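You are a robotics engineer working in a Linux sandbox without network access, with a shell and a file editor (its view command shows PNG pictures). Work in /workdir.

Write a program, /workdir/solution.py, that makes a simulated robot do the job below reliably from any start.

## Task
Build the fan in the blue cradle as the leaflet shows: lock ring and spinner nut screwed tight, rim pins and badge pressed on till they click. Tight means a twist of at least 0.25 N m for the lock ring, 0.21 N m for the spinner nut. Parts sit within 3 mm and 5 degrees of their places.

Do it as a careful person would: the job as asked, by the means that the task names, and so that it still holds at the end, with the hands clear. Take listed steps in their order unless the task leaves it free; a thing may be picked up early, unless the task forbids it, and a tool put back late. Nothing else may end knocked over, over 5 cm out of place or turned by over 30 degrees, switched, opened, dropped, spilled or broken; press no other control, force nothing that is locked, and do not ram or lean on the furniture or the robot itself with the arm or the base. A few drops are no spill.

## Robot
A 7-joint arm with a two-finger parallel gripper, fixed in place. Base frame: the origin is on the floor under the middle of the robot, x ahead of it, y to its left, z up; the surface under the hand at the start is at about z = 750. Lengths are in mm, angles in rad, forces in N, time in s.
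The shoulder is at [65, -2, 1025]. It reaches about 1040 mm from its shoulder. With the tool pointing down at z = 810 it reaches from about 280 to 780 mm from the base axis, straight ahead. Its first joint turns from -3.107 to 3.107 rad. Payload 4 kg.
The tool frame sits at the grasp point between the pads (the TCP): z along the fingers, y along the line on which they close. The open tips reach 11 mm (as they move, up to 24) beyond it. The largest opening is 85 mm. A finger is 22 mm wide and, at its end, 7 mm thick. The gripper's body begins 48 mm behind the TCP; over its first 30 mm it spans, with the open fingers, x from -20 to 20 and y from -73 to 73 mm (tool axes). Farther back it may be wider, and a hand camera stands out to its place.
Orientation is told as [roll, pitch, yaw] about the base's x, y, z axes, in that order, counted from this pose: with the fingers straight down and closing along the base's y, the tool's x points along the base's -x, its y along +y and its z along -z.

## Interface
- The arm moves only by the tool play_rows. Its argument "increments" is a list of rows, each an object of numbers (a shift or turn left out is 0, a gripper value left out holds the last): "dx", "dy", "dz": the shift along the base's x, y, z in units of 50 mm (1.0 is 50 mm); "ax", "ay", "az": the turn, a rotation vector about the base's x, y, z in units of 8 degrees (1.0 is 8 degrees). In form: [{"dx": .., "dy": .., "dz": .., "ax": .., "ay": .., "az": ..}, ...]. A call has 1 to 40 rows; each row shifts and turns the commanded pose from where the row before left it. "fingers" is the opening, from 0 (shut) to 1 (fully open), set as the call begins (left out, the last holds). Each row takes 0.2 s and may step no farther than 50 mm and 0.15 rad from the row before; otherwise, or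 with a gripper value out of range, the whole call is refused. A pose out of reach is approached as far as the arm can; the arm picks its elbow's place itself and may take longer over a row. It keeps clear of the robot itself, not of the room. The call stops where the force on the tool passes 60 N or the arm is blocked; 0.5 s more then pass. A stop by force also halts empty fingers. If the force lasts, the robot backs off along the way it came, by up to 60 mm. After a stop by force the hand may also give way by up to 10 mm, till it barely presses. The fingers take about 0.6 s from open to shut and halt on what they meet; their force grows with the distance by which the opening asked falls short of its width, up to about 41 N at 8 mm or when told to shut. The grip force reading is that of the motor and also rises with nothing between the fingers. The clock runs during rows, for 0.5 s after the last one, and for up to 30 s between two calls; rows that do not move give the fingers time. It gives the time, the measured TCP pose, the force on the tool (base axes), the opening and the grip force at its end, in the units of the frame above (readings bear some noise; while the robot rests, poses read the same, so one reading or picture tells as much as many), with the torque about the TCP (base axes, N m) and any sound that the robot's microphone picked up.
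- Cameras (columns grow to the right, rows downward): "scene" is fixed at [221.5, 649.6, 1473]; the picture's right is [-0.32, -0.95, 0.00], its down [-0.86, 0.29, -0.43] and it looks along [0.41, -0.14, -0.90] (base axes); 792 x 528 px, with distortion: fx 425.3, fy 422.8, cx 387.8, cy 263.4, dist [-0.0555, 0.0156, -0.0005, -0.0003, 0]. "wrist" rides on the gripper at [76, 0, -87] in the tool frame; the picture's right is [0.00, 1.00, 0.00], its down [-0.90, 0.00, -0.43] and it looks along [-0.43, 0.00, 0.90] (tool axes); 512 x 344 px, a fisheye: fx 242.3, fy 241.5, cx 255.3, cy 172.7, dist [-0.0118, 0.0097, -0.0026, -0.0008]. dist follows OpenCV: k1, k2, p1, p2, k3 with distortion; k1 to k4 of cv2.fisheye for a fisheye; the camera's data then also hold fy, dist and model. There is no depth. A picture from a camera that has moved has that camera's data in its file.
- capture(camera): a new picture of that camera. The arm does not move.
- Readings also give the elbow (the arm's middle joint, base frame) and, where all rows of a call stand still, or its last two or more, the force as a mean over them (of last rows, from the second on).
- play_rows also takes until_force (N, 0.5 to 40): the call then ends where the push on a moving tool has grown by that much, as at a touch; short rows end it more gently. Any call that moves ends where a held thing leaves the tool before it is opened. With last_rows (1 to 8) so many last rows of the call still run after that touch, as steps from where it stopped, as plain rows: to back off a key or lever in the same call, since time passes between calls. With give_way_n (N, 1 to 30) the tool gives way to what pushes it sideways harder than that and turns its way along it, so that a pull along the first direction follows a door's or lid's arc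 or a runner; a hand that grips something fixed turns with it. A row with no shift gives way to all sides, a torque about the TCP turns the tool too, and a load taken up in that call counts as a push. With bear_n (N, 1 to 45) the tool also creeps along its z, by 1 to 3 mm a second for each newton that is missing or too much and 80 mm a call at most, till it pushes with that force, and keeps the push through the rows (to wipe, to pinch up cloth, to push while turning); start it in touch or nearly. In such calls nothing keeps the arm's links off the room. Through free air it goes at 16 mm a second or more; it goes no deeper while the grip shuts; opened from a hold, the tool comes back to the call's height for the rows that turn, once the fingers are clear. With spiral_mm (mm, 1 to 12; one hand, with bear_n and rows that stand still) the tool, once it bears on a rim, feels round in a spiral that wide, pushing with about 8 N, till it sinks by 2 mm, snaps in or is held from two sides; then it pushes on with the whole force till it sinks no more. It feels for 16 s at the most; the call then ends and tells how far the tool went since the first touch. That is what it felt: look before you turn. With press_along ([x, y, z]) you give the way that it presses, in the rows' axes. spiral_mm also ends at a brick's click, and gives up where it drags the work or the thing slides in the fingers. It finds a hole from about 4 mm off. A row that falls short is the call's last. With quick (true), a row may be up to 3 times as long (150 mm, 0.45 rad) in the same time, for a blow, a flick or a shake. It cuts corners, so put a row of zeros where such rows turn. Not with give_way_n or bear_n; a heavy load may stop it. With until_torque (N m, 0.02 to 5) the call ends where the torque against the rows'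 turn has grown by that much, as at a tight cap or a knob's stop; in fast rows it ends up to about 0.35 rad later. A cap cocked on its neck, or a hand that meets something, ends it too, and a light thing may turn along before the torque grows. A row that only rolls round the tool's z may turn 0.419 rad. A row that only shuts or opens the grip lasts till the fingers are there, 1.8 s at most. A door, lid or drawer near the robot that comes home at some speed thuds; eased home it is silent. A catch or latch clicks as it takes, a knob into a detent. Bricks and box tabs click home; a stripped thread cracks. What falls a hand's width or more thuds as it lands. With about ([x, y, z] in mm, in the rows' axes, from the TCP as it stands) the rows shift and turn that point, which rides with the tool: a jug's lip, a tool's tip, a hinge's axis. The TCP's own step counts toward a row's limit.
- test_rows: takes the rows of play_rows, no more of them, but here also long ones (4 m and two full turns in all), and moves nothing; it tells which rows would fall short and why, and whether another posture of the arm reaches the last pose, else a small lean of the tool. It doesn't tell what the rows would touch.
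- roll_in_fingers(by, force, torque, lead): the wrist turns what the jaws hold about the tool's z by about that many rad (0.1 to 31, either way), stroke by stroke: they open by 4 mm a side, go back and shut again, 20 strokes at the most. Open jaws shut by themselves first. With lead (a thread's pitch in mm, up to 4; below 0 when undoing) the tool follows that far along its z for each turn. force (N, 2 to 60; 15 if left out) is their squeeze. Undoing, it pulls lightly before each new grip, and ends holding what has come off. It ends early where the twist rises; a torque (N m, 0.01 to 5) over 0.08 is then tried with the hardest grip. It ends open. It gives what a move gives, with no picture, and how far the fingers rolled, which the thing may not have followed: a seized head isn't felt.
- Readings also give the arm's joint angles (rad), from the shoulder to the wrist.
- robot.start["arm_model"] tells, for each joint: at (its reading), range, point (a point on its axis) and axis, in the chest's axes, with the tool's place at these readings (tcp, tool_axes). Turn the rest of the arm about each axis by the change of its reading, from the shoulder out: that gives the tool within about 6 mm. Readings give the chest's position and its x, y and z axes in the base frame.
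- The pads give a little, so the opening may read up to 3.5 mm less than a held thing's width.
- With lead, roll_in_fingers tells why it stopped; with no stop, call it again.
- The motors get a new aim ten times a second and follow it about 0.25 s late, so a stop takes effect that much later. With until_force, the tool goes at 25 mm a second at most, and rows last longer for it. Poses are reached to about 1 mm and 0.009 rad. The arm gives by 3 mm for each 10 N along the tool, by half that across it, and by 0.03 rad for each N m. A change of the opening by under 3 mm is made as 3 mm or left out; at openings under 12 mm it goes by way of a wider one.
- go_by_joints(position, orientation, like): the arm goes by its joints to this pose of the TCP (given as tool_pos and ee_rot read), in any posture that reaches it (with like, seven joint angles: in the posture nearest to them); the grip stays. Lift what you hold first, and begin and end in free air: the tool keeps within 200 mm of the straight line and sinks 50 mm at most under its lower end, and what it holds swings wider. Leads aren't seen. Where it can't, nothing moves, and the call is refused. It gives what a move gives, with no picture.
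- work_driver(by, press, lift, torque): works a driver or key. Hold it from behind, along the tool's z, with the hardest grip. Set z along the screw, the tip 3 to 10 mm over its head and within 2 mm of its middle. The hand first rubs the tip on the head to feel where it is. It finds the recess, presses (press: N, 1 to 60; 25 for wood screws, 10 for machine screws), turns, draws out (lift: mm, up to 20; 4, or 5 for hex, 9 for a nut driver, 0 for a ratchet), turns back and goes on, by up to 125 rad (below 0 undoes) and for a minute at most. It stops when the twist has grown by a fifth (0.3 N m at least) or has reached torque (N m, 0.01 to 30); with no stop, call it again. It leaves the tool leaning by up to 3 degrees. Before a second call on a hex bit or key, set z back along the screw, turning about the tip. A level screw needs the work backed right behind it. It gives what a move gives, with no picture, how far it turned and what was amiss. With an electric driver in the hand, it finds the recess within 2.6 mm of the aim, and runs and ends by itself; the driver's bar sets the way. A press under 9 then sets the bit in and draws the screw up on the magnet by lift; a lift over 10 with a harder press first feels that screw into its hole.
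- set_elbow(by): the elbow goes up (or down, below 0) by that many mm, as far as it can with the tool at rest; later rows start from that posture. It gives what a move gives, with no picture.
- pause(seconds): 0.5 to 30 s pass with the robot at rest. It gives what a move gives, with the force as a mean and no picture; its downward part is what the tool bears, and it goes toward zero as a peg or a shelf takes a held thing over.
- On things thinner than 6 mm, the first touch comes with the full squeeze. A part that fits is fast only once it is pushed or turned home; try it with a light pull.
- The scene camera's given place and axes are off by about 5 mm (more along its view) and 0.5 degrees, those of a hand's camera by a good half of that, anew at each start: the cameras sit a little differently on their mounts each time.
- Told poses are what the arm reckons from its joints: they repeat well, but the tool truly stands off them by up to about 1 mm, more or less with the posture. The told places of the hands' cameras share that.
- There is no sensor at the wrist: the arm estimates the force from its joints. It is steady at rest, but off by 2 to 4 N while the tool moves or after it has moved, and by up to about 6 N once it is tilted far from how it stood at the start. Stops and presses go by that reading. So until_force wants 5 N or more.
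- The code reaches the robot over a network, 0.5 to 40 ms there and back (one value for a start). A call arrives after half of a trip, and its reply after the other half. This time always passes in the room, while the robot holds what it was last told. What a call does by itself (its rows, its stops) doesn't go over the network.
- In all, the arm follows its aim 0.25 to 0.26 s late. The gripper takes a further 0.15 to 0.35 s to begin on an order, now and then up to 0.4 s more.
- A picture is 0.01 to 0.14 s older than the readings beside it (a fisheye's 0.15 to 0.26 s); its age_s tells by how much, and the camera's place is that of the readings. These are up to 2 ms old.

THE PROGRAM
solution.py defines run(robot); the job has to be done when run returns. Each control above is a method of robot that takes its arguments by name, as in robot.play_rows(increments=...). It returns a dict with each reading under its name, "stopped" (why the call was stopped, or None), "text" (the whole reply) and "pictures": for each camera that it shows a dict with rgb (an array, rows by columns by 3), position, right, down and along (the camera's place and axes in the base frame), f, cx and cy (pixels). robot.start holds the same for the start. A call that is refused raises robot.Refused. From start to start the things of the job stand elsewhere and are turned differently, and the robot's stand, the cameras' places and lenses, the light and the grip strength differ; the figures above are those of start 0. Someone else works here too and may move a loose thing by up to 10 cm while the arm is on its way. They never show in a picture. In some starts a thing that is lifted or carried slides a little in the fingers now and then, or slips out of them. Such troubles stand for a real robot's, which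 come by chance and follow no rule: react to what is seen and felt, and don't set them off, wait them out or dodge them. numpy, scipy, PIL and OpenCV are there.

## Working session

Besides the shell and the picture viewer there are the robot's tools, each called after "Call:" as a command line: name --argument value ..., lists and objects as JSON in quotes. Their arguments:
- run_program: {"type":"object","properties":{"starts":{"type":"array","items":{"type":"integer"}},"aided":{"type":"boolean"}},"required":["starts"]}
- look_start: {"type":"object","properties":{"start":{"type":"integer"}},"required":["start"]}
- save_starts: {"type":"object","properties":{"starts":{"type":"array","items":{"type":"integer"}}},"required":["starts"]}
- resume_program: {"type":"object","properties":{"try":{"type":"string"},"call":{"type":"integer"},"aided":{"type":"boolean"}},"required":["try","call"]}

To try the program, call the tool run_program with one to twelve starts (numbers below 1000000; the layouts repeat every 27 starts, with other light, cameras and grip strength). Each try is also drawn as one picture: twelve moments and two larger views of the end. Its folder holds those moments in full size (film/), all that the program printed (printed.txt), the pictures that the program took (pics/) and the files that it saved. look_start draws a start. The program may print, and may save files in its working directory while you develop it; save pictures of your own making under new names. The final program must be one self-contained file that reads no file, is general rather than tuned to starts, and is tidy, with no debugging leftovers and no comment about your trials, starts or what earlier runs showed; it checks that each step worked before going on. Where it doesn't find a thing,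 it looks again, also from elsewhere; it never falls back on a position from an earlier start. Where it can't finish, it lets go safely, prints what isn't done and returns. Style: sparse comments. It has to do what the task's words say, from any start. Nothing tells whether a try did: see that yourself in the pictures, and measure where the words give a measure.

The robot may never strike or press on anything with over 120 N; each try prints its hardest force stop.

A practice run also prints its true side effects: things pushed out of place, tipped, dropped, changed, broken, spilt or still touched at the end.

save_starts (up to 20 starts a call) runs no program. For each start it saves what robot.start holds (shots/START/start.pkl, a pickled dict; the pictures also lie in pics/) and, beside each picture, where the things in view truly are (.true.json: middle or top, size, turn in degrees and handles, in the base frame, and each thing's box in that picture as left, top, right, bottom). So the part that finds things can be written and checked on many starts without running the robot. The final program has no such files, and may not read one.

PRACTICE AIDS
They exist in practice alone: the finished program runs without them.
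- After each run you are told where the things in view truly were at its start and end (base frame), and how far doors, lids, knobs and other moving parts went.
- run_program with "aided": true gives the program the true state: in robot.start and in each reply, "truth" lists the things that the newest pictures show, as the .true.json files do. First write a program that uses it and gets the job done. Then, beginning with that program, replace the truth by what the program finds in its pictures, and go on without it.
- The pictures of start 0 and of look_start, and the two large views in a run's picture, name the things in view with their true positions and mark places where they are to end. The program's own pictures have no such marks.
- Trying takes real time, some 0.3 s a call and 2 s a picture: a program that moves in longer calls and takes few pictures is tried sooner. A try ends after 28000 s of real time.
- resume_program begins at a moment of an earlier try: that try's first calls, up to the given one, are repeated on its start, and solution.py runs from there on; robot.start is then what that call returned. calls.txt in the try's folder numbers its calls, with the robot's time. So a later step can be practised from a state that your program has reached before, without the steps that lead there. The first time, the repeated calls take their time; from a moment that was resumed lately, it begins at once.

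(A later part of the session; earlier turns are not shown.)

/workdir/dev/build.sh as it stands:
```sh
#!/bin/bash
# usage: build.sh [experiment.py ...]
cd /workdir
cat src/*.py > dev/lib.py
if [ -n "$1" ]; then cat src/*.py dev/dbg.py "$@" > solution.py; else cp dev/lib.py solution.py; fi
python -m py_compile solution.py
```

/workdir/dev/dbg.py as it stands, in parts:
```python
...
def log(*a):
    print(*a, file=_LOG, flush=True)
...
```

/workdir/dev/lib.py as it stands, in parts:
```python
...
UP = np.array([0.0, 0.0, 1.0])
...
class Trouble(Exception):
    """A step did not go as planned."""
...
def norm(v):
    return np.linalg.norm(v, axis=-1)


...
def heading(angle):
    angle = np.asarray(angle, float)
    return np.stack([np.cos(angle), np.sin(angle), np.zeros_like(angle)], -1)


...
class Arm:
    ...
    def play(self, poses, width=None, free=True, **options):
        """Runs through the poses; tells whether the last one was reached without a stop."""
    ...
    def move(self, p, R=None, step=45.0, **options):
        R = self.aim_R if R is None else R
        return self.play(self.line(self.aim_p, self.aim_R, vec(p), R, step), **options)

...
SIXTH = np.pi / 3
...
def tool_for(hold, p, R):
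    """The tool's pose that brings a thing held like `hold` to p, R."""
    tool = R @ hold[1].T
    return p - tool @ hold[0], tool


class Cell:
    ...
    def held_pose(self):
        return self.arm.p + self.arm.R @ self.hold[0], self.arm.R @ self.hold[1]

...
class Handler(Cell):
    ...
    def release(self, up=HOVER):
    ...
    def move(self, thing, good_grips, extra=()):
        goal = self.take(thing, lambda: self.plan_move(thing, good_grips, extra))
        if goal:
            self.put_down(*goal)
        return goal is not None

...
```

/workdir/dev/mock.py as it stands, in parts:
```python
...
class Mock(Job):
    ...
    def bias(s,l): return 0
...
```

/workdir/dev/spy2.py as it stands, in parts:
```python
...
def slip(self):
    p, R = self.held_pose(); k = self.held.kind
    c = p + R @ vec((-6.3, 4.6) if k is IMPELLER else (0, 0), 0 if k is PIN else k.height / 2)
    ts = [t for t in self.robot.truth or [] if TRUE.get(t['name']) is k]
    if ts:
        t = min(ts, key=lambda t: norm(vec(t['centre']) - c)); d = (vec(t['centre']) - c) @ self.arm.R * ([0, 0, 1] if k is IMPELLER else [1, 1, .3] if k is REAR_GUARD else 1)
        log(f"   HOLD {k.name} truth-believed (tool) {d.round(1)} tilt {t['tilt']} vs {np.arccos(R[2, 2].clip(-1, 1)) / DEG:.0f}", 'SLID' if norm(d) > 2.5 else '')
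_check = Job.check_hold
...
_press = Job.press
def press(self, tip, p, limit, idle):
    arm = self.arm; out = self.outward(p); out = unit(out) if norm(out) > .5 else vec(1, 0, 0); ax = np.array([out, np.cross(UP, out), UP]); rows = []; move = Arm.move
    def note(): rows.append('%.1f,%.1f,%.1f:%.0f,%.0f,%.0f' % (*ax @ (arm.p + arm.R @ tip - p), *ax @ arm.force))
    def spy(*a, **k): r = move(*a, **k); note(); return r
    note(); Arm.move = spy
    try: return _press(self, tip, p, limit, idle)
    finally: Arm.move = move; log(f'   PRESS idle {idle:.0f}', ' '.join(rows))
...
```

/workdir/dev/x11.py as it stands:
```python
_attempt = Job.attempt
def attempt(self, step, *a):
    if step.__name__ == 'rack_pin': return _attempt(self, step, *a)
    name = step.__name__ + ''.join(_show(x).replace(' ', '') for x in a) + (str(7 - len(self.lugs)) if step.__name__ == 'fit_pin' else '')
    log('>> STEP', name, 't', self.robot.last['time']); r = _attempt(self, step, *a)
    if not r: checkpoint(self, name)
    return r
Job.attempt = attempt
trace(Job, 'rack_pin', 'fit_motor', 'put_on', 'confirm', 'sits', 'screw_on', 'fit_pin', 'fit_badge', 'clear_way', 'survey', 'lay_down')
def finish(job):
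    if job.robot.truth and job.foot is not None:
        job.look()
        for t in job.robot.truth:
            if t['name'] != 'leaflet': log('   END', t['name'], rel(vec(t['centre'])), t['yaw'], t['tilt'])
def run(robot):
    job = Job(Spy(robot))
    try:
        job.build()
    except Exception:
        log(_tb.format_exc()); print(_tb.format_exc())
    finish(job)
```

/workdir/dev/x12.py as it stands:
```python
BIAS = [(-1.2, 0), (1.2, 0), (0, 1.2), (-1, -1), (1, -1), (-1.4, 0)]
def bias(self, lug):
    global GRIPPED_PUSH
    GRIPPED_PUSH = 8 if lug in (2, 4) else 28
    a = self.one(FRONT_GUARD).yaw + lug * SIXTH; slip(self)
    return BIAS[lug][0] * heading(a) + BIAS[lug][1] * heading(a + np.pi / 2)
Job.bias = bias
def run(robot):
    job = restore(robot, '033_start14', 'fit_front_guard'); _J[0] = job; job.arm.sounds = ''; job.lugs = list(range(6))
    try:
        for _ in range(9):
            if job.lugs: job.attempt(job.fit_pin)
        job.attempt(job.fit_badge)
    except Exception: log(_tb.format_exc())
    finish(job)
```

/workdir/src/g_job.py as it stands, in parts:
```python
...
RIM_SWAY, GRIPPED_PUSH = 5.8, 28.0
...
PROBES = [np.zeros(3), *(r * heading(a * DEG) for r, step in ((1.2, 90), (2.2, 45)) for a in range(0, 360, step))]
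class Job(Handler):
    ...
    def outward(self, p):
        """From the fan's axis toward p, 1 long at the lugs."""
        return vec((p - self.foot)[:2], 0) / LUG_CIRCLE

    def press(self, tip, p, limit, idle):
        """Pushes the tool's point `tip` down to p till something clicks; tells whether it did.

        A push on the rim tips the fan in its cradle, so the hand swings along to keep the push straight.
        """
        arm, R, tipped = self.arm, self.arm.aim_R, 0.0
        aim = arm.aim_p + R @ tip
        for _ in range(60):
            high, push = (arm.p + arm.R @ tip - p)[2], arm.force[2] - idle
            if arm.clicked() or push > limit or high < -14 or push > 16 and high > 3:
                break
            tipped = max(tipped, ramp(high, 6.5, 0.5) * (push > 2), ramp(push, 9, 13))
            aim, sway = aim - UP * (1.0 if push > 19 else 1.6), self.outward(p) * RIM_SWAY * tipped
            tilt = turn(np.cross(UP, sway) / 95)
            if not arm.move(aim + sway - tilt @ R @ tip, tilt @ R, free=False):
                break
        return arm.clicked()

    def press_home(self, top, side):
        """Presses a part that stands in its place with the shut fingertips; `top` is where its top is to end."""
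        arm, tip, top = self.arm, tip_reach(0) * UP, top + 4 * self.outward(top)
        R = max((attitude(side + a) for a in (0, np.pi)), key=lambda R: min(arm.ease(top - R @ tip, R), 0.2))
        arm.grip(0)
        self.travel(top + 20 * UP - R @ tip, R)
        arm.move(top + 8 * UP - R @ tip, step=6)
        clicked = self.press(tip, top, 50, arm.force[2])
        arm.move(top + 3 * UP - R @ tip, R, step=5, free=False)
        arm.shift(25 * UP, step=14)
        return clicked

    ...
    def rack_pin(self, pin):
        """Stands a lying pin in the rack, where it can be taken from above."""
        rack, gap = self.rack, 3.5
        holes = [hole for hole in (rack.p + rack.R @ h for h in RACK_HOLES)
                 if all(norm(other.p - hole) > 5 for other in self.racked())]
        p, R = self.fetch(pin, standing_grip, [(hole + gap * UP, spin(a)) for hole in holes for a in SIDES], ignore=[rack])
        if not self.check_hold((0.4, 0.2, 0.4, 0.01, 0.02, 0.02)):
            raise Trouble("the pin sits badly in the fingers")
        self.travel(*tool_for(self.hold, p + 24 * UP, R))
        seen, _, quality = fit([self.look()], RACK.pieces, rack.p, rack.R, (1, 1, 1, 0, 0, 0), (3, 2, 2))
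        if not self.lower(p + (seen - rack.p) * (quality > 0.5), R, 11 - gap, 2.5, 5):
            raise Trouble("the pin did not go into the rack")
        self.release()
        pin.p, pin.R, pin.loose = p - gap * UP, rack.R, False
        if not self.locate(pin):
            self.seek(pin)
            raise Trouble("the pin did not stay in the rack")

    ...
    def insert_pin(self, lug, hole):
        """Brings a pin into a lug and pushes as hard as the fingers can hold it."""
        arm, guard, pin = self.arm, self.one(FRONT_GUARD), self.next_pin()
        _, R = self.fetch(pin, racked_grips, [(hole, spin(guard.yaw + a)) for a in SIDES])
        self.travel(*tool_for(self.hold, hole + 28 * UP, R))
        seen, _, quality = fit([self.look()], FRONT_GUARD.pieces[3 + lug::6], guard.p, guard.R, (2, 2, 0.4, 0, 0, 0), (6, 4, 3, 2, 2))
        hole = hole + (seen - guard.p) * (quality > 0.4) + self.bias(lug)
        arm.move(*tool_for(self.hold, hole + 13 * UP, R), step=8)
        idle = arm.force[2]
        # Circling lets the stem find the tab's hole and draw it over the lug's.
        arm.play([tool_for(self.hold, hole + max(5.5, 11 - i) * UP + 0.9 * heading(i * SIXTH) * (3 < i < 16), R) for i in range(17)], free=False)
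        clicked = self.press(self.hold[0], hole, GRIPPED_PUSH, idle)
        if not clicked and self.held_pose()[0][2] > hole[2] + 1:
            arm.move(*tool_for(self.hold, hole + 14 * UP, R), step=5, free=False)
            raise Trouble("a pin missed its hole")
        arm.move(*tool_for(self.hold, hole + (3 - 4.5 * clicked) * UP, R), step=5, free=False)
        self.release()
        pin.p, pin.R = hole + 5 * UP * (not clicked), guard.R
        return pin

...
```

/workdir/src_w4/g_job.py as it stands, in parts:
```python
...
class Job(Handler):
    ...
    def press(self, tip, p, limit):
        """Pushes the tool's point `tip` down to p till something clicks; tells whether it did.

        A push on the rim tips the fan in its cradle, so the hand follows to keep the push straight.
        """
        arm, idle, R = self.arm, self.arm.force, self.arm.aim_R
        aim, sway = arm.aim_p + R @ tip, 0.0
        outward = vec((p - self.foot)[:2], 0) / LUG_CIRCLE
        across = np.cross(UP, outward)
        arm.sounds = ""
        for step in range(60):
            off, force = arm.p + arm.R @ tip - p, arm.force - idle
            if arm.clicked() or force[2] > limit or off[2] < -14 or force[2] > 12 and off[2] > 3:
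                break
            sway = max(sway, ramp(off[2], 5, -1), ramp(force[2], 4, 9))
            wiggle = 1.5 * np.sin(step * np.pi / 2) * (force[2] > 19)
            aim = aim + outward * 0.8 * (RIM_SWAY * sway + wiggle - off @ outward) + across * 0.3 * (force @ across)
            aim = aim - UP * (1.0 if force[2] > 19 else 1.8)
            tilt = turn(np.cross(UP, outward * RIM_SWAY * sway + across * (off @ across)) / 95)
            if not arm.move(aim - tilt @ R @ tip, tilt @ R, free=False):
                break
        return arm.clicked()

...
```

```bash
cd /workdir; grep -E "PRESS|TROUBLE|STEP|^press|heard|END|HOLD|Error" runs/036_start14/log.txt | sed -E 's/ +/ /g; s/\[ /[/g; s/ m\[[^]]*\]//; s/truth-believed \(tool\)//' | cut -c1-520 | head -90
```

```text
>> STEP fit_pin1 t 1038.9
 HOLD rim pin  [1. 1.2 -0.4] tilt 0 vs 0 
 #474 play1 t1069.8 p[468.9, 114.8, 883.3] f[-0.4, 1.2, 11.8] w12.4 g42.7 heard: snap
press([-5.05 0. 25.95] [-1.8 111.6 113.6] 28 -0.10) -> True [0.0s]
 PRESS idle -0 1.9,-0.4,7.6:4,-2,4 2.8,-0.9,6.5:3,-1,5 3.1,-0.9,5.6:4,-1,6 3.9,-1.3,4.6:5,-1,6 4.9,-2.1,2.0:5,-1,6 6.2,-2.0,0.7:3,-2,3 6.6,-1.9,0.3:0,-2,6 6.6,-2.0,-0.1:1,-2,8 6.7,-2.1,-0.3:0,-1,11 6.8,-2.1,-0.8:0,-1,13 7.0,-2.0,-1.6:0,-0,16 7.2,-2.2,-5.9:1,0,12
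>> STEP fit_pin2 t 1074.9
 HOLD rim pin  [0.3 -0.8 -0.2] tilt 0 vs 0 
 #501 play1 t1102.8 p[359.3, 52.8, 882.4] f[-1.4, 1.5, 12.2] w12.9 g42.8 heard: snap
press([4.97 0. 25.76] [-100.1 56.2 114.1] 28 -0.80) -> True [0.0s]
 PRESS idle -1 0.3,-0.3,6.9:1,-0,1 0.6,-0.2,5.5:3,0,4 1.8,0.1,4.5:2,1,4 3.1,0.9,2.6:3,1,5 3.8,0.4,1.0:3,1,1 4.7,-0.0,0.1:1,0,3 5.1,-0.6,-0.4:1,-0,6 5.2,-0.8,-1.0:2,-0,7 5.4,-0.9,-1.6:2,-0,10 5.5,-1.1,-2.0:3,-1,13 5.4,-1.3,-2.5:5,-0,16 4.9,-1.2,-7.0:2,-1,12
>> STEP fit_pin3 t 1107.3
 HOLD rim pin  [0.4 0.6 -0.3] tilt 0 vs 0 
press([5.11 -0. 25.81] [-96.6 -58.6 114.4] 8 -1.00) -> False [0.0s]
 PRESS idle -1 0.3,-0.6,7.4:-1,1,2 0.6,-0.1,6.9:-2,1,3 0.5,-0.2,5.1:-1,1,4 1.9,-0.7,3.6:0,-1,4 3.2,-0.7,2.4:-0,-2,6 4.6,-0.7,1.0:1,-2,7 6.2,-0.9,-0.9:2,-2,9
press([0. 0. 23.84] [-100. -60.7 125.3] 50 0.20) -> False [0.1s]
 PRESS idle 0 1.4,-0.2,7.8:1,1,0 1.3,-0.1,6.5:1,2,0 0.9,0.4,5.4:-0,2,1 0.9,0.4,5.2:1,1,5 2.5,0.4,3.8:1,1,5 3.4,0.9,1.5:-1,-1,2 3.2,0.6,1.0:0,-0,4 5.3,1.4,0.3:-1,-0,6 6.0,1.4,0.0:-0,1,10 6.0,1.4,-0.3:1,0,13 6.1,1.5,-0.5:1,-0,16 6.2,1.7,-0.8:2,-1,21 6.3,1.9,-1.1:3,-1,23 6.4,2.0,-1.2:3,-1,23 6.6,2.1,-1.6:3,-1,26 6.7,2.2,-1.8:4,-0,28 6.7,2.3,-2.0:5,-1,30 6.7,2.4,-2.1:5,-1,33 6.7,2.6,-2.2:5,-1,33 7.0,2.8,-2.5:4,-1,35 7.3,3.1,-2.8:7,-1,38 7.3,3.3,-2.9:7,-1,41 7.2,3.5,-3.1:8,-2,43 7.3,3.6,-3.2:8,-2,43 7.1,3.6,-3.5:7,-2,45
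fit_pin() TROUBLE a pin did not click
>> STEP fit_pin3 t 1172.8
 HOLD rim pin  [-0.8 0.4 -0.3] tilt 0 vs 0 
 #587 play1 t1206.8 p[468.7, -136.1, 883.2] f[-0.8, -1.4, 11.1] w12.9 g42.3 heard: snap
press([4.74 0. 25.53] [-0.2 -112.8 114.2] 28 0.70) -> True [0.0s]
 PRESS idle 1 0.7,0.5,7.3:2,0,2 1.7,0.5,6.2:4,0,4 2.7,0.7,4.9:3,-1,4 4.2,0.8,3.7:4,1,5 5.5,0.7,2.1:2,1,5 6.1,0.6,0.0:2,-1,5 6.6,0.5,-0.3:1,-1,9 6.6,0.6,-0.8:1,-2,11 6.7,0.7,-1.3:2,-2,12 6.8,0.7,-1.8:1,-3,14 6.9,0.7,-2.1:1,-4,16 6.7,0.6,-6.2:1,-1,11
>> STEP fit_pin4 t 1211.3
 HOLD rim pin  [-0.7 -0.9 0.1] tilt 0 vs 0 
press([-5.12 0. 25.82] [99.3 -59.3 113.8] 8 -1.90) -> False [0.0s]
 PRESS idle -2 0.8,1.6,7.5:2,0,1 1.0,1.8,7.3:3,0,2 1.9,2.3,6.0:3,1,3 2.6,1.7,5.0:3,-0,4 3.3,2.2,2.8:3,2,5 5.4,1.7,1.3:3,3,5 6.4,1.5,0.5:-0,3,8
 #631 play1 t1259.5 p[580.4, -73.7, 893.1] f[-1.8, 3.0, 14.9] w0.0 g32.7 heard: snap
press([0. 0. 23.84] [102.7 -61.3 124.8] 50 -2.00) -> True [0.0s]
 PRESS idle -2 0.0,0.7,8.0:0,0,-2 0.1,0.6,6.2:0,0,-2 0.4,0.6,5.9:1,1,0 1.1,0.8,5.3:1,1,2 2.4,1.4,4.2:1,0,2 3.6,1.3,2.7:1,2,2 5.2,1.0,1.3:-2,0,4 6.2,1.3,1.0:-2,1,5 6.6,1.4,0.8:-2,1,6 7.3,2.2,0.3:-2,1,8 7.9,1.0,-0.1:-2,1,10 7.9,1.5,-0.5:-3,1,12 8.2,1.3,-0.8:-3,-0,13 8.5,1.6,-1.7:-3,0,16 8.5,2.2,-1.9:-3,-0,17 7.2,3.5,-5.5:-3,2,15
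>> STEP fit_pin5 t 1261.8
 HOLD rim pin  [0.4 0.2 0.1] tilt 2 vs 0 
 #657 play1 t1293.6 p[579.4, 50.3, 883.3] f[1.1, -0.2, 11.1] w12.4 g42.9 heard: snap
press([-5.13 0. 25.19] [97.7 55.5 113.5] 28 -3.50) -> True [0.0s]
 PRESS idle -4 1.5,0.3,8.0:1,-0,2 2.7,-0.4,6.9:0,0,3 2.4,-0.3,6.2:2,-1,4 3.3,-0.4,4.1:2,-1,3 4.8,-0.7,2.7:2,1,3 6.0,-1.5,1.5:2,-0,3 6.8,-1.9,0.3:2,-1,7 7.3,-1.7,0.1:0,-2,9 7.4,-1.7,-0.3:1,-1,10 7.4,-1.7,-1.2:-0,-0,12 7.4,-1.7,-1.5:-0,-0,15 7.4,-1.8,-5.1:1,-1,11
>> STEP fit_pin6 t 1298.7
press([0. 0. 23.84] [-100.5 -59.4 125.3] 50 -0.40) -> False [0.1s]
 PRESS idle -0 0.2,0.5,7.5:1,1,-0 0.1,0.5,6.9:1,1,-1 -0.1,0.9,5.9:1,1,2 0.3,0.9,4.4:0,0,2 1.6,-0.2,2.7:0,0,2 3.1,0.6,1.9:0,0,3 3.7,0.9,1.3:0,1,4 3.8,1.4,1.1:1,-0,7 4.2,1.7,0.6:0,-1,11 4.2,1.7,0.3:1,1,13 4.2,1.8,-0.0:1,-0,16 4.3,1.8,-0.2:2,-0,18 4.7,1.7,-0.7:2,-1,22 4.6,1.9,-0.8:2,-1,23 4.6,2.1,-1.0:2,-1,25 4.6,2.3,-1.2:3,-2,28 4.6,2.8,-1.2:3,-2,30 4.5,3.0,-1.4:5,-1,32 4.4,3.3,-1.7:5,-2,34 4.3,3.4,-1.8:4,-1,34 4.3,3.6,-2.1:6,-2,37 4.7,4.1,-2.6:5,-2,39 4.8,4.4,-2.9:7,-1,42 4.8,4.7,-3.1:7,-1,42 5.1,4.9,-3.1:7,-1,43 5.
fit_pin() TROUBLE a pin did not click
>> STEP fit_pin6 t 1333.4
press([0. 0. 23.84] [-101.5 -59. 125.3] 50 -0.70) -> False [0.1s]
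 PRESS idle -1 0.4,-0.2,7.9:0,1,-1 0.4,-0.3,6.6:0,0,-1 0.1,-0.2,6.2:0,-0,2 0.6,-0.4,4.4:0,0,1 2.1,0.3,2.7:1,-0,1 1.9,0.3,1.7:1,-0,3 4.3,1.3,1.3:-0,0,4 4.8,1.6,0.9:-0,0,7 5.0,1.8,0.4:-1,-1,9 5.1,1.9,0.2:-0,-0,12 5.1,2.1,-0.2:0,-1,16 5.1,2.1,-0.5:1,-1,18 4.9,2.3,-0.7:1,-2,21 4.7,2.2,-0.7:1,-2,21 4.7,2.3,-0.9:2,-2,23 4.6,2.5,-1.1:2,-2,26 4.5,2.8,-1.5:3,-3,28 4.5,2.9,-1.7:3,-2,30 4.4,3.1,-1.9:4,-2,33 4.5,3.2,-2.0:3,-2,34 4.6,3.3,-2.2:4,-2,35 4.7,3.5,-2.4:4,-2,38 4.7,3.8,-2.6:5,-3,40 4.7,4.0,-2.7:6,-2,42 4.7,4.3,-3.0:6,
fit_pin() TROUBLE a pin did not click
>> STEP fit_pin6 t 1359.2
press([0. 0. 23.84] [-101.2 -59.4 125.3] 50 -0.80) -> False [0.1s]
 PRESS idle -1 0.4,-0.2,7.5:1,1,-1 -0.4,0.2,6.8:1,-0,-0 -0.6,0.3,6.5:1,0,2 -0.6,0.2,3.9:0,0,2 2.3,0.2,2.2:-2,-1,2 3.5,1.0,1.5:-1,-0,4 4.3,1.2,1.1:-0,-1,6 4.2,1.3,0.9:-1,-0,8 4.1,1.4,0.6:-0,-1,10 4.6,1.5,0.1:-1,-3,14 4.4,1.5,-0.2:1,-3,17 4.5,1.5,-0.4:1,-3,19 4.5,1.6,-0.5:1,-3,21 4.6,1.8,-0.7:1,-4,24 4.6,1.9,-1.0:2,-4,26 4.7,2.2,-1.0:2,-4,26 4.7,2.3,-1.2:2,-4,28 4.5,2.5,-1.4:4,-3,31 4.4,2.7,-1.7:3,-5,33 4.3,2.9,-1.9:5,-4,36 4.2,3.1,-2.1:4,-4,35 4.3,3.2,-2.2:4,-4,38 4.4,3.3,-2.4:4,-4,40 4.5,3.6,-2.6:6,-3,42 4.4,4.0,-2
fit_pin() TROUBLE a pin did not click
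>> STEP fit_badge t 1384.7
 HOLD badge  [0.9 -0.5 -0.3] tilt 0 vs 0 
 #817 play1 t1452.2 p[469.8, -10.6, 952.8] f[-8.4, 1.6, 32.8] w0.0 g33.3 heard: snap
press([0. 0. 23.84] [0.5 -0.5 179.2] 50 -0.80) -> True [0.1s]
 PRESS idle -1 -0.1,0.2,8.0:-1,-0,-1 -0.0,0.2,6.5:-0,-1,-0 0.5,0.1,5.1:-0,0,1 0.2,0.4,2.7:-0,1,-0 0.4,0.3,1.9:-1,1,-0 0.3,0.4,1.1:-1,1,2 0.5,0.4,1.0:-2,1,6 0.8,0.4,1.0:-2,1,8 0.8,0.4,0.9:-2,1,11 1.2,0.1,1.0:-3,1,13 1.2,0.2,0.9:-4,1,17 1.3,0.3,0.9:-4,1,19 1.3,0.3,0.9:-5,1,21 1.3,0.2,0.8:-5,1,23 1.3,0.1,0.8:-6,1,25 1.3,0.1,0.8:-6,2,27 1.3,0.1,0.7:-7,1,29 1.3,0.1,0.7:-7,1,31 1.4,0.2,0.6:-8,1,33 0.8,0.4,-0.2:-8,2,33
 END fan motor [2.3 0.5 73. ] 90.0 0
 END dished rear guard [1.3 0.5 92. ] 150.0 0
 END small impeller [-2.7 -5.5 111. ] -91.0 0
 END small front guard [1.3 0.5 142. ] -150.0 0
 END lock ring [2.3 0.5 81. ] 41.0 0
 END spinner nut [2.3 0.5 133. ] 111.0 0
 END centre badge [1.3 0.5 174. ] 21.0 0
 END rim pin [100.5 -56.2 114. ] -174.0 0
 END rim pin [-96.8 58.2 114. ] -66.0 0
 END rim pin [-97.5 -56.8 121. ] -179.0 7
 END rim pin [101.2 57.8 114. ] -106.0 0
 END rim pin [1.6 -113.5 114. ] -130.0 0
 END rim pin [2. 114.5 114. ] 45.0 0
```

```bash
cd /workdir && python - <<'E'
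def sub(f,a,b):
    s=open(f).read(); assert s.count(a)==1,(f,a,s.count(a)); open(f,'w').write(s.replace(a,b))
J='src/g_job.py'
sub(J,'def press(self, tip, p, limit, idle):','def press(self, tip, p, limit, idle, wobble=0.0):')
sub(J,'''        for _ in range(60):
            high, push''','''        for step in range(60):
            high, push''')
sub(J,'''            if not arm.move(aim + sway - tilt @ R @ tip, tilt @ R, free=False):
''','''            circle = heading((np.arange(4) + 4 * step) * SIXTH) * wobble if push > 8 and wobble else [np.zeros(3)]
            if not arm.play([(aim + sway + off - tilt @ R @ tip, tilt @ R) for off in circle], free=False):
''')
sub(J,'clicked = self.press(tip, top, 50, arm.force[2])','clicked = self.press(tip, top, 50, arm.force[2], 2.5 * norm(self.outward(top)))')
sub('dev/spy2.py','def press(self, tip, p, limit, idle):','def press(self, tip, p, limit, idle, *w):')
sub('dev/spy2.py','return _press(self, tip, p, limit, idle)','return _press(self, tip, p, limit, idle, *w)')
s=open('dev/spy2.py').read().replace('Arm.move','Arm.play'); open('dev/spy2.py','w').write(s)
sub('dev/x12.py','GRIPPED_PUSH = 8 if lug in (2, 4) else 28','GRIPPED_PUSH = 10')
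sub('dev/x12.py','return BIAS[lug][0] * heading(a) + BIAS[lug][1] * heading(a + np.pi / 2)','return .5 * (BIAS[lug][0] * heading(a) + BIAS[lug][1] * heading(a + np.pi / 2))')
sub('dev/x12.py','range(9)','range(7)')
sub('dev/x12.py','        job.attempt(job.fit_badge)\n','')
E
dev/build.sh dev/spy2.py dev/x11.py dev/x12.py
```

```text
(no output)
```

Call:
resume_program --try "033_start14" --call 450 --aided true

```text
start 14: the program ran to its end; ended at 1577 s after 374 calls; force stops 0; side effects: none; picture: runs/037_start14/film.png
truly, at the start (base frame, mm): fan motor middle [617.0, -374.0, 813.0], turned -163.0 degrees; dished rear guard middle [363.0, 330.0, 772.0], turned -150.0 degrees; shaft collar middle [416.0, -146.0, 755.0], turned 25.0 degrees; small impeller middle [713.0, 228.0, 761.0], turned -70.0 degrees; small front guard middle [372.0, -339.0, 782.0], turned 164.0 degrees; lock ring middle [589.0, 14.0, 757.0], turned 85.0 degrees; spinner nut middle [688.0, -468.0, 761.0], turned 126.0 degrees; centre badge middle [577.0, 452.0, 755.0], turned -130.0 degrees; rim pin middle [559.0, 148.0, 756.0], turned 138.0 degrees; rim pin middle [420.0, 139.0, 756.0], turned -175.0 degrees; rim pin middle [491.0, -154.0, 756.0], turned 102.0 degrees; rim pin middle [408.0, 63.0, 756.0], turned -106.0 degrees; rim pin middle [656.0, 16.0, 756.0], turned 179.0 degrees; rim pin middle [593.0, 97.0, 756.0], turned 14.0 degrees; leaflet middle [790.0, -163.0, 883.0], turned -92.0 degrees
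truly, at the end (base frame, mm): fan motor middle [471.0, -10.0, 823.0], turned 90.0 degrees; dished rear guard middle [470.0, -10.0, 842.0], turned 149.0 degrees; small impeller middle [466.0, -16.0, 861.0], turned -91.0 degrees; small front guard middle [471.0, -10.0, 892.0], turned -150.0 degrees; lock ring middle [471.0, -10.0, 831.0], turned 41.0 degrees; spinner nut middle [471.0, -10.0, 883.0], turned 111.0 degrees; centre badge middle [577.0, 452.0, 755.0], turned -130.0 degrees; rim pin middle [569.0, -68.0, 864.0], turned -178.0 degrees; rim pin middle [372.0, 48.0, 864.0], turned -65.0 degrees; rim pin middle [469.0, -124.0, 864.0], turned 17.0 degrees; rim pin middle [300.0, -95.0, 766.0], turned -28.0 degrees; rim pin middle [371.0, -66.0, 864.0], turned -28.0 degrees; rim pin middle [471.0, 104.0, 864.0], turned 47.0 degrees; leaflet middle [790.0, -163.0, 883.0], turned -92.0 degrees
```

```bash
cd /workdir; grep -E "PRESS|TROUBLE|STEP|heard|Error" runs/037_start14/log.txt | sed -E 's/ +/ /g; s/\[ /[/g; s/ m\[[^]]*\]//; s/truth-believed \(tool\)//; s/(PRESS idle [-0-9]+) .* ([^ ]+ [^ ]+ [^ ]+ [^ ]+ [^ ]+ [^ ]+)$/\1 .. \2/' | cut -c1-200 | head -60
```

```text
>> STEP fit_pin1 t 1038.9
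 PRESS idle -2 .. 3.3,-1.0,5.1:3,1,5 4.2,-1.3,4.0:3,0,6 5.3,-1.7,3.0:5,1,7 6.0,-1.9,0.6:4,0,6 6.4,-1.8,0.1:1,3,8 6.5,-1.8,-0.2:0,3,9
 #488 play4 t1084.7 p[469.2, 115.4, 893.2] f[-0.7, 1.3, 8.4] w0.0 g32.7 heard: snap
 PRESS idle -0 .. 6.0,-0.7,1.3:1,-1,6 6.6,-0.9,0.5:2,-1,9 7.9,-2.4,-0.6:-2,-0,9 6.7,-2.0,-0.9:5,2,12 7.8,-0.3,-1.8:2,-1,13 7.8,-2.0,-5.1:1,1,8
>> STEP fit_pin2 t 1087.0
 PRESS idle -2 .. 1.5,-0.2,5.1:3,-0,5 2.3,0.1,2.4:2,0,5 3.8,0.7,1.1:-1,-0,4 4.4,0.3,0.5:-2,1,5 4.6,0.2,0.2:-2,1,7 4.6,-0.0,-0.2:-1,1,10
 #528 play4 t1135.3 p[358.7, 50.3, 893.8] f[0.9, -0.7, 7.8] w0.0 g32.5 heard: snap
 PRESS idle -1 .. 2.7,0.4,1.0:1,1,3 4.8,-0.4,0.3:-2,0,5 5.4,-0.1,0.0:-1,1,8 4.7,-2.2,-0.7:-2,3,8 4.5,1.0,-1.4:6,0,14 6.1,0.7,-5.0:-1,0,8
>> STEP fit_pin3 t 1137.3
 PRESS idle -2 0.9,0.5,7.0:2,-0,3 1.1,0.5,6.3:2,-2,5 0.9,0.5,4.7:3,-1,6 2.6,-0.5,3.2:3,-2,4 3.1,-0.5,2.5:2,-4,8 4.5,-0.4,1.1:2,-3,9
fit_pin() TROUBLE a pin missed its hole
>> STEP fit_pin3 t 1194.2
 PRESS idle -2 .. 4.3,-0.2,0.2:-3,-1,2 5.5,-0.5,-1.2:-2,-0,4 5.6,-0.3,-1.6:-2,-1,6 5.5,-0.3,-2.2:-3,-2,8 5.5,-0.4,-4.1:-3,-2,8 5.6,-0.3,-4.4:-3,-2,10
 #609 play4 t1246.8 p[468.8, -136.0, 892.4] f[-3.2, 6.1, 8.6] w0.0 g32.7 heard: snap
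 PRESS idle -2 .. 5.9,0.9,-0.0:-1,-1,7 5.7,2.4,-0.9:2,-0,6 6.3,1.5,-1.3:0,0,10 6.3,0.3,-2.2:0,2,11 6.5,3.2,-2.8:2,-0,13 6.1,0.1,-6.6:-6,-3,9
>> STEP fit_pin4 t 1249.2
 PRESS idle -0 .. 2.0,0.3,5.6:2,-1,4 2.9,0.5,3.5:1,1,3 4.3,0.2,2.2:2,2,4 5.6,0.8,1.0:1,3,6 6.1,0.9,0.3:1,2,8 6.2,0.8,-0.1:1,2,11
 #650 play4 t1292.6 p[579.7, -71.3, 893.5] f[0.7, -0.5, 6.7] w0.0 g32.8 heard: snap
 PRESS idle -2 .. 5.5,-0.0,0.9:-1,0,3 6.4,0.0,0.5:-2,2,4 6.6,0.8,0.3:-2,2,5 7.2,1.3,0.0:-3,2,8 6.2,0.4,-0.7:4,4,7 6.6,2.4,-5.1:1,-0,7
>> STEP fit_pin5 t 1294.8
 PRESS idle -2 1.1,-0.8,8.9:2,1,5 1.9,-1.4,8.2:3,1,6 2.5,-1.8,7.4:4,0,7 2.8,-2.1,7.1:4,0,8 2.8,-2.3,6.7:3,-1,11
fit_pin() TROUBLE a pin missed its hole
>> STEP fit_pin5 t 1359.5
 PRESS idle -1 .. 2.1,-0.8,3.8:3,-1,5 3.4,-0.3,1.5:0,-2,5 5.0,-0.6,0.2:0,-1,2 5.8,-0.5,-0.6:-1,-3,4 6.0,-0.3,-1.0:1,-2,7 6.2,-0.0,-1.7:1,-2,10
 #820 play4 t1574.3 p[359.1, -71.7, 893.5] f[-5.7, -0.7, 11.9] w0.0 g32.7 heard: snap
 PRESS idle -2 .. 6.1,0.1,0.2:-1,-1,5 6.4,0.1,-0.1:-1,-1,7 5.0,-0.3,-0.8:4,0,13 6.7,2.5,-2.0:3,-4,12 7.1,-0.5,-2.5:-0,-1,13 5.5,-1.2,-5.6:5,-2,12
```

```bash
cd /workdir && python - <<'E'
def sub(f,a,b):
    s=open(f).read(); assert s.count(a)==1,(f,a,s.count(a)); open(f,'w').write(s.replace(a,b))
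def between(f,a,b,new):
    s=open(f).read(); i=s.index(a); j=s.index(b,i) if b else len(s); open(f,'w').write(s[:i]+new+s[j:])
J='src/g_job.py'
sub(J,'or push > 16 and high > 3:','or push > 16 and high > 3 or push > 9.5 and high > 6.3:')
between(J,"        hole = hole + (seen - guard.p) * (quality > 0.4)","        self.release()\n        pin.p, pin.R = hole",'''        for probe in PROBES[:5]:
            spot = hole + (seen - guard.p) * (quality > 0.4) + probe + self.bias(lug)
            arm.move(*tool_for(self.hold, spot + 13 * UP, R), step=8)
            idle = arm.force[2]
            # Circling lets the stem find the tab's hole and draw it over the lug's.
            circle = [spot + max(5.5, 11 - i) * UP + 0.9 * heading(i * SIXTH) * (3 < i < 16) for i in range(17)]
            arm.play([tool_for(self.hold, p, R) for p in circle], free=False)
            clicked = self.press(self.hold[0], spot, GRIPPED_PUSH, idle)
            high = self.held_pose()[0][2] - spot[2]
            arm.move(*tool_for(self.hold, spot + (-1.5 if clicked else 3 if high < 1 else 14) * UP, R), step=5, free=False)
            if high < 5:
                break
        if not clicked and high > 1:
            raise Trouble("a pin missed its hole")
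''')
sub(J,"pin.p, pin.R = hole + 5 * UP * (not clicked), guard.R","pin.p, pin.R = spot + 5 * UP * (not clicked), guard.R")
E
cat > dev/sum.sh <<'E'
#!/bin/bash
# one summary per run folder
for d in /workdir/runs/$1*; do echo "=== $(basename $d): $(tail -1 $d/printed.txt | cut -c1-200)"; grep -E "TROUBLE|SLID|ADOPTED|Error|REFUSED|heard: [^s]|^seek|^(sits|press|lower).*-> False|left the|slid" $d/log.txt | grep -v "^rack_pin.*cannot be reached" | sed -E 's/ +/ /g; s/\[ /[/g; s/\. / /g; s/ \]/]/g; s/ m\[[^]]*\]//; s/truth-believed \(tool\)//' | cut -c1-${2:-170} | uniq -c | sed -E 's/^ +1 //' | head -${3:-14}; done
E
dev/build.sh dev/spy2.py dev/x11.py; OMP_NUM_THREADS=1 python dev/mock.py 3
```

```text
3 The fan is built.
      m:pin*5 |*2 m:impeller | m:badge 15 s
```

Call:
run_program --starts '[27,28,29,30,32,33,34,36]' --aided true

```text
start 27: the program ran to its end; ended at 1842 s after 1021 calls; force stops 0; side effects: none; picture: runs/038_start27/film.png
truly, at the start (base frame, mm): fan motor middle [633.0, 340.0, 813.0], turned -141.0 degrees; dished rear guard middle [308.0, 426.0, 772.0], turned -44.0 degrees; shaft collar middle [525.0, 110.0, 755.0], turned -116.0 degrees; small impeller middle [549.0, 592.0, 761.0], turned -59.0 degrees; small front guard middle [748.0, 6.0, 782.0], turned -40.0 degrees; lock ring middle [831.0, 182.0, 757.0], turned -7.0 degrees; spinner nut middle [645.0, 136.0, 761.0], turned -137.0 degrees; centre badge middle [329.0, 650.0, 755.0], turned -169.0 degrees; rim pin middle [485.0, 340.0, 756.0], turned 3.0 degrees; rim pin middle [451.0, 171.0, 756.0], turned -159.0 degrees; rim pin middle [434.0, 240.0, 756.0], turned -93.0 degrees; rim pin middle [499.0, 163.0, 756.0], turned -110.0 degrees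; rim pin middle [356.0, 231.0, 756.0], turned -62.0 degrees; rim pin middle [703.0, 188.0, 756.0], turned 32.0 degrees
truly, at the end (base frame, mm): fan motor middle [552.0, 255.0, 823.0], turned 136.0 degrees; dished rear guard middle [552.0, 255.0, 842.0], turned -107.0 degrees; small impeller middle [545.0, 252.0, 861.0], turned -119.0 degrees; small front guard middle [552.0, 254.0, 892.0], turned 13.0 degrees; lock ring middle [552.0, 255.0, 831.0], turned -54.0 degrees; spinner nut middle [552.0, 255.0, 883.0], turned 145.0 degrees; centre badge middle [552.0, 254.0, 924.0], turned -163.0 degrees; rim pin middle [629.0, 171.0, 864.0], turned 5.0 degrees; rim pin middle [474.0, 339.0, 864.0], turned -92.0 degrees; rim pin middle [586.0, 364.0, 864.0], turned 105.0 degrees; rim pin middle [518.0, 146.0, 864.0], turned 61.0 degrees; rim pin middle [440.0, 230.0, 864.0], turned -32.0 degrees; rim pin middle [663.0, 280.0, 864.0], turned 117.0 degrees; leaflet middle [900.0, 342.0, 883.0], turned -46.0 degrees
The fan is built.

start 28: the program ran to its end; ended at 1483 s after 803 calls; force stops 0; side effects: sf pin2 on the floor; picture: runs/038_start28/film.png
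truly, at the start (base frame, mm): fan motor middle [479.0, 226.0, 813.0], turned -83.0 degrees; dished rear guard middle [184.0, 509.0, 772.0], turned -45.0 degrees; shaft collar middle [598.0, 376.0, 755.0], turned 100.0 degrees; small impeller middle [419.0, 646.0, 761.0], turned -25.0 degrees; small front guard middle [639.0, 22.0, 782.0], turned 125.0 degrees; lock ring middle [608.0, 286.0, 757.0], turned -70.0 degrees; spinner nut middle [735.0, 277.0, 761.0], turned -102.0 degrees; centre badge middle [264.0, 769.0, 755.0], turned 121.0 degrees; rim pin middle [386.0, 461.0, 756.0], turned -16.0 degrees; rim pin middle [532.0, 470.0, 756.0], turned 42.0 degrees; rim pin middle [476.0, 133.0, 756.0], turned -151.0 degrees; rim pin middle [208.0, 290.0, 756.0], turned -30.0 degrees; rim pin middle [346.0, 337.0, 756.0], turned -140.0 degrees; rim pin middle [563.0, 416.0, 756.0], turned 68.0 degrees
truly, at the end (base frame, mm): fan motor middle [445.0, 361.0, 823.0], turned -45.0 degrees; dished rear guard middle [445.0, 361.0, 842.0], turned -46.0 degrees; small impeller middle [440.0, 355.0, 861.0], turned -90.0 degrees; small front guard middle [445.0, 361.0, 892.0], turned -166.0 degrees; lock ring middle [445.0, 361.0, 831.0], turned -111.0 degrees; spinner nut middle [445.0, 361.0, 883.0], turned -86.0 degrees; centre badge middle [264.0, 769.0, 755.0], turned 121.0 degrees; rim pin middle [476.0, 470.0, 864.0], turned -3.0 degrees; rim pin middle [556.0, 389.0, 864.0], turned 157.0 degrees; rim pin middle [414.0, 251.0, 864.0], turned -45.0 degrees; rim pin middle [365.0, 442.0, 864.0], turned 147.0 degrees; rim pin middle [334.0, 333.0, 864.0], turned -29.0 degrees; leaflet middle [750.0, 495.0, 883.0], turned -42.0 degrees
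Stopped: no pin is at hand. Not done: rim pin 6, badge.

start 29: the program ran to its end; ended at 1652 s after 898 calls; force stops 0; side effects: none; picture: runs/038_start29/film.png
truly, at the start (base frame, mm): fan motor middle [419.0, 474.0, 813.0], turned -123.0 degrees; dished rear guard middle [94.0, 535.0, 772.0], turned -40.0 degrees; shaft collar middle [452.0, 326.0, 755.0], turned -129.0 degrees; small impeller middle [337.0, 745.0, 761.0], turned -77.0 degrees; small front guard middle [511.0, 105.0, 782.0], turned 5.0 degrees; lock ring middle [597.0, 379.0, 757.0], turned -45.0 degrees; spinner nut middle [713.0, 224.0, 761.0], turned 94.0 degrees; centre badge middle [112.0, 763.0, 755.0], turned 113.0 degrees; rim pin middle [479.0, 378.0, 756.0], turned 27.0 degrees; rim pin middle [229.0, 409.0, 756.0], turned 145.0 degrees; rim pin middle [326.0, 272.0, 756.0], turned 59.0 degrees; rim pin middle [277.0, 174.0, 756.0], turned 18.0 degrees; rim pin middle [493.0, 459.0, 756.0], turned -100.0 degrees; rim pin middle [265.0, 301.0, 756.0], turned -94.0 degrees
truly, at the end (base frame, mm): fan motor middle [339.0, 397.0, 823.0], turned 135.0 degrees; dished rear guard middle [339.0, 397.0, 842.0], turned -108.0 degrees; small impeller middle [334.0, 391.0, 861.0], turned -91.0 degrees; small front guard middle [340.0, 397.0, 892.0], turned 72.0 degrees; lock ring middle [339.0, 397.0, 831.0], turned 129.0 degrees; spinner nut middle [339.0, 397.0, 883.0], turned 107.0 degrees; centre badge middle [340.0, 397.0, 924.0], turned 83.0 degrees; rim pin middle [416.0, 312.0, 864.0], turned 174.0 degrees; rim pin middle [228.0, 373.0, 864.0], turned 22.0 degrees; rim pin middle [304.0, 288.0, 865.0], turned -61.0 degrees; rim pin middle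 [263.0, 481.0, 864.0], turned 148.0 degrees; rim pin middle [451.0, 421.0, 864.0], turned -107.0 degrees; rim pin middle [374.0, 505.0, 864.0], turned 74.0 degrees; leaflet middle [638.0, 536.0, 883.0], turned -45.0 degrees
The fan is built.

start 30: the program ran to its end; ended at 1361 s after 709 calls; force stops 0; side effects: none; picture: runs/038_start30/film.png
truly, at the start (base frame, mm): fan motor middle [608.0, 35.0, 813.0], turned 24.0 degrees; dished rear guard middle [384.0, 496.0, 772.0], turned -86.0 degrees; shaft collar middle [534.0, -56.0, 755.0], turned 74.0 degrees; small impeller middle [662.0, 418.0, 761.0], turned -165.0 degrees; small front guard middle [380.0, -103.0, 782.0], turned -95.0 degrees; lock ring middle [457.0, -338.0, 757.0], turned -27.0 degrees; spinner nut middle [656.0, -236.0, 761.0], turned -29.0 degrees; centre badge middle [569.0, 598.0, 755.0], turned -90.0 degrees; rim pin middle [346.0, 169.0, 756.0], turned 23.0 degrees; rim pin middle [488.0, 81.0, 756.0], turned 102.0 degrees; rim pin middle [379.0, 306.0, 756.0], turned -139.0 degrees; rim pin middle [439.0, 339.0, 756.0], turned 156.0 degrees; rim pin middle [625.0, 133.0, 756.0], turned -105.0 degrees; rim pin middle [536.0, 50.0, 756.0], turned 109.0 degrees; leaflet middle [789.0, 76.0, 883.0], turned -85.0 degrees
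truly, at the end (base frame, mm): fan motor middle [470.0, 190.0, 823.0], turned -89.0 degrees; dished rear guard middle [470.0, 190.0, 842.0], turned -151.0 degrees; small impeller middle [464.0, 195.0, 861.0], turned -177.0 degrees; small front guard middle [470.0, 190.0, 892.0], turned -30.0 degrees; lock ring middle [470.0, 190.0, 831.0], turned 24.0 degrees; spinner nut middle [470.0, 190.0, 883.0], turned -72.0 degrees; centre badge middle [470.0, 190.0, 924.0], turned -126.0 degrees; rim pin middle [469.0, 76.0, 864.0], turned 16.0 degrees; rim pin middle [371.0, 134.0, 864.0], turned 136.0 degrees; rim pin middle [569.0, 246.0, 864.0], turned -111.0 degrees; rim pin middle [568.0, 132.0, 864.0], turned -94.0 degrees; rim pin middle [471.0, 304.0, 864.0], turned 74.0 degrees; rim pin middle [372.0, 248.0, 864.0], turned -30.0 degrees; leaflet middle [789.0, 76.0, 883.0], turned -85.0 degrees
The fan is built.

start 32: the program ran to its end; ended at 568 s after 396 calls; force stops 0; side effects: none; picture: runs/038_start32/film.png
truly, at the start (base frame, mm): fan motor middle [706.0, 152.0, 813.0], turned 150.0 degrees; dished rear guard middle [97.0, 571.0, 772.0], turned -49.0 degrees; shaft collar middle [644.0, 238.0, 755.0], turned -97.0 degrees; small impeller middle [308.0, 694.0, 761.0], turned -47.0 degrees; small front guard middle [542.0, 59.0, 782.0], turned -141.0 degrees; lock ring middle [510.0, 433.0, 757.0], turned -53.0 degrees; spinner nut middle [513.0, 295.0, 761.0], turned -132.0 degrees; centre badge middle [178.0, 768.0, 755.0], turned 12.0 degrees; rim pin middle [226.0, 448.0, 756.0], turned -36.0 degrees; rim pin middle [286.0, 473.0, 756.0], turned 98.0 degrees; rim pin middle [288.0, 287.0, 756.0], turned -116.0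 degrees; rim pin middle [208.0, 386.0, 756.0], turned -80.0 degrees; rim pin middle [449.0, 506.0, 756.0], turned 150.0 degrees; rim pin middle [559.0, 345.0, 756.0], turned -156.0 degrees
truly, at the end (base frame, mm): fan motor middle [706.0, 152.0, 813.0], turned 151.0 degrees; dished rear guard middle [97.0, 571.0, 772.0], turned -49.0 degrees; shaft collar middle [568.0, 300.0, 755.0], turned -101.0 degrees; small impeller middle [308.0, 694.0, 761.0], turned -47.0 degrees; small front guard middle [542.0, 59.0, 782.0], turned -141.0 degrees; lock ring middle [510.0, 433.0, 757.0], turned -53.0 degrees; spinner nut middle [513.0, 295.0, 761.0], turned -132.0 degrees; centre badge middle [178.0, 768.0, 755.0], turned 12.0 degrees; rim pin middle [226.0, 448.0, 756.0], turned -36.0 degrees; rim pin middle [286.0, 473.0, 756.0], turned 98.0 degrees; rim pin middle [218.0, 276.0, 766.0], turned 47.0 degrees; rim pin middle [335.0, 275.0, 757.0], turned 11.0 degrees; rim pin middle [449.0, 506.0, 756.0], turned 150.0 degrees; rim pin middle [266.0, 228.0, 766.0], turned 29.0 degrees; leaflet middle [678.0, 530.0, 883.0], turned -45.0 degrees
Stopped: a pose was not reached. Not done: motor, racking the last pins, clearing the cradle's surroundings, rear guard, lock ring, shaft collar, impeller, spinner nut, front guard, rim pin 1, rim pin 2, rim pin 3, rim pin 4, rim pin 5, rim pin 6, badge.

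start 33: the program ran to its end; ended at 1329 s after 705 calls; force stops 0; side effects: none; picture: runs/038_start33/film.png
truly, at the start (base frame, mm): fan motor middle [466.0, 510.0, 813.0], turned 70.0 degrees; dished rear guard middle [133.0, 540.0, 772.0], turned -46.0 degrees; shaft collar middle [649.0, 392.0, 755.0], turned 141.0 degrees; small impeller middle [397.0, 780.0, 761.0], turned -66.0 degrees; small front guard middle [556.0, 89.0, 782.0], turned 71.0 degrees; lock ring middle [661.0, 301.0, 757.0], turned 68.0 degrees; spinner nut middle [758.0, 160.0, 761.0], turned 65.0 degrees; centre badge middle [169.0, 787.0, 755.0], turned 56.0 degrees; rim pin middle [390.0, 564.0, 756.0], turned 18.0 degrees; rim pin middle [594.0, 446.0, 756.0], turned 39.0 degrees; rim pin middle [525.0, 342.0, 756.0], turned 135.0 degrees; rim pin middle [276.0, 371.0, 756.0], turned -157.0 degrees; rim pin middle [332.0, 418.0, 760.0], turned 138.0 degrees; rim pin middle [512.0, 449.0, 756.0], turned -161.0 degrees
truly, at the end (base frame, mm): fan motor middle [410.0, 396.0, 823.0], turned -46.0 degrees; dished rear guard middle [410.0, 396.0, 842.0], turned -108.0 degrees; small impeller middle [405.0, 390.0, 861.0], turned -91.0 degrees; small front guard middle [410.0, 397.0, 892.0], turned 132.0 degrees; lock ring middle [410.0, 396.0, 831.0], turned 25.0 degrees; spinner nut middle [410.0, 396.0, 883.0], turned 20.0 degrees; centre badge middle [410.0, 397.0, 924.0], turned 56.0 degrees; rim pin middle [298.0, 373.0, 864.0], turned -6.0 degrees; rim pin middle [486.0, 312.0, 864.0], turned -135.0 degrees; rim pin middle [374.0, 288.0, 864.0], turned 142.0 degrees; rim pin middle [445.0, 505.0, 864.0], turned 103.0 degrees; rim pin middle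 [521.0, 420.0, 864.0], turned 163.0 degrees; rim pin middle [334.0, 481.0, 864.0], turned 162.0 degrees; leaflet middle [702.0, 581.0, 883.0], turned -44.0 degrees
The fan is built.

start 34: the program ran to its end; ended at 1528 s after 825 calls; force stops 0; side effects: none; picture: runs/038_start34/film.png
truly, at the start (base frame, mm): fan motor middle [575.0, 427.0, 813.0], turned -125.0 degrees; dished rear guard middle [222.0, 464.0, 772.0], turned -53.0 degrees; shaft collar middle [799.0, 234.0, 755.0], turned 27.0 degrees; small impeller middle [421.0, 613.0, 761.0], turned -136.0 degrees; small front guard middle [784.0, 21.0, 782.0], turned 138.0 degrees; lock ring middle [537.0, 175.0, 757.0], turned -44.0 degrees; spinner nut middle [680.0, 170.0, 761.0], turned -50.0 degrees; centre badge middle [215.0, 715.0, 755.0], turned -43.0 degrees; rim pin middle [437.0, 210.0, 756.0], turned 40.0 degrees; rim pin middle [436.0, 436.0, 756.0], turned 59.0 degrees; rim pin middle [540.0, 492.0, 756.0], turned 20.0 degrees; rim pin middle [357.0, 361.0, 756.0], turned -36.0 degrees; rim pin middle [578.0, 275.0, 756.0], turned -70.0 degrees; rim pin middle [384.0, 392.0, 756.0], turned -78.0 degrees
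truly, at the end (base frame, mm): dished rear guard middle [481.0, 326.0, 842.0], turned -46.0 degrees; small impeller middle [473.0, 327.0, 861.0], turned -149.0 degrees; small front guard middle [481.0, 326.0, 892.0], turned -167.0 degrees; lock ring middle [481.0, 326.0, 831.0], turned 10.0 degrees; spinner nut middle [481.0, 326.0, 883.0], turned -37.0 degrees; centre badge middle [481.0, 326.0, 924.0], turned -43.0 degrees; rim pin middle [592.0, 353.0, 864.0], turned 104.0 degrees; rim pin middle [559.0, 243.0, 864.0], turned 65.0 degrees; rim pin middle [370.0, 299.0, 864.0], turned -121.0 degrees; rim pin middle [513.0, 435.0, 864.0], turned 89.0 degrees; rim pin middle [448.0, 217.0, 864.0], turned 119.0 degrees; rim pin middle [402.0, 409.0, 864.0], turned 101.0 degrees; leaflet middle [781.0, 466.0, 883.0], turned -42.0 degrees
The fan is built.

start 36: the program ran to its end; ended at 1545 s after 811 calls; force stops 0; side effects: none; picture: runs/038_start36/film.png
truly, at the start (base frame, mm): fan motor middle [559.0, 202.0, 813.0], turned -59.0 degrees; dished rear guard middle [214.0, 513.0, 772.0], turned -34.0 degrees; shaft collar middle [877.0, 245.0, 755.0], turned -56.0 degrees; small impeller middle [444.0, 663.0, 761.0], turned -45.0 degrees; small front guard middle [754.0, 36.0, 782.0], turned 89.0 degrees; lock ring middle [654.0, 305.0, 757.0], turned -46.0 degrees; spinner nut middle [486.0, 129.0, 761.0], turned -143.0 degrees; centre badge middle [303.0, 707.0, 755.0], turned 148.0 degrees; rim pin middle [344.0, 330.0, 756.0], turned -124.0 degrees; rim pin middle [369.0, 282.0, 756.0], turned 81.0 degrees; rim pin middle [611.0, 410.0, 756.0], turned -107.0 degrees; rim pin middle [250.0, 300.0, 756.0], turned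 -96.0 degrees; rim pin middle [453.0, 492.0, 756.0], turned -136.0 degrees; rim pin middle [453.0, 184.0, 756.0], turned 4.0 degrees
truly, at the end (base frame, mm): fan motor middle [481.0, 325.0, 823.0], turned -46.0 degrees; dished rear guard middle [481.0, 325.0, 842.0], turned -47.0 degrees; small impeller middle [477.0, 319.0, 861.0], turned -90.0 degrees; small front guard middle [481.0, 326.0, 892.0], turned 133.0 degrees; lock ring middle [481.0, 325.0, 831.0], turned -27.0 degrees; spinner nut middle [481.0, 325.0, 883.0], turned -70.0 degrees; centre badge middle [481.0, 326.0, 924.0], turned 119.0 degrees; rim pin middle [515.0, 434.0, 864.0], turned 56.0 degrees; rim pin middle [404.0, 409.0, 864.0], turned 119.0 degrees; rim pin middle [447.0, 217.0, 864.0], turned 62.0 degrees; rim pin middle [370.0, 300.0, 864.0], turned -120.0 degrees; rim pin middle [558.0, 241.0, 864.0], turned 73.0 degrees; rim pin middle [592.0, 350.0, 864.0], turned 148.0 degrees; leaflet middle [762.0, 519.0, 883.0], turned -41.0 degrees
The fan is built.
```

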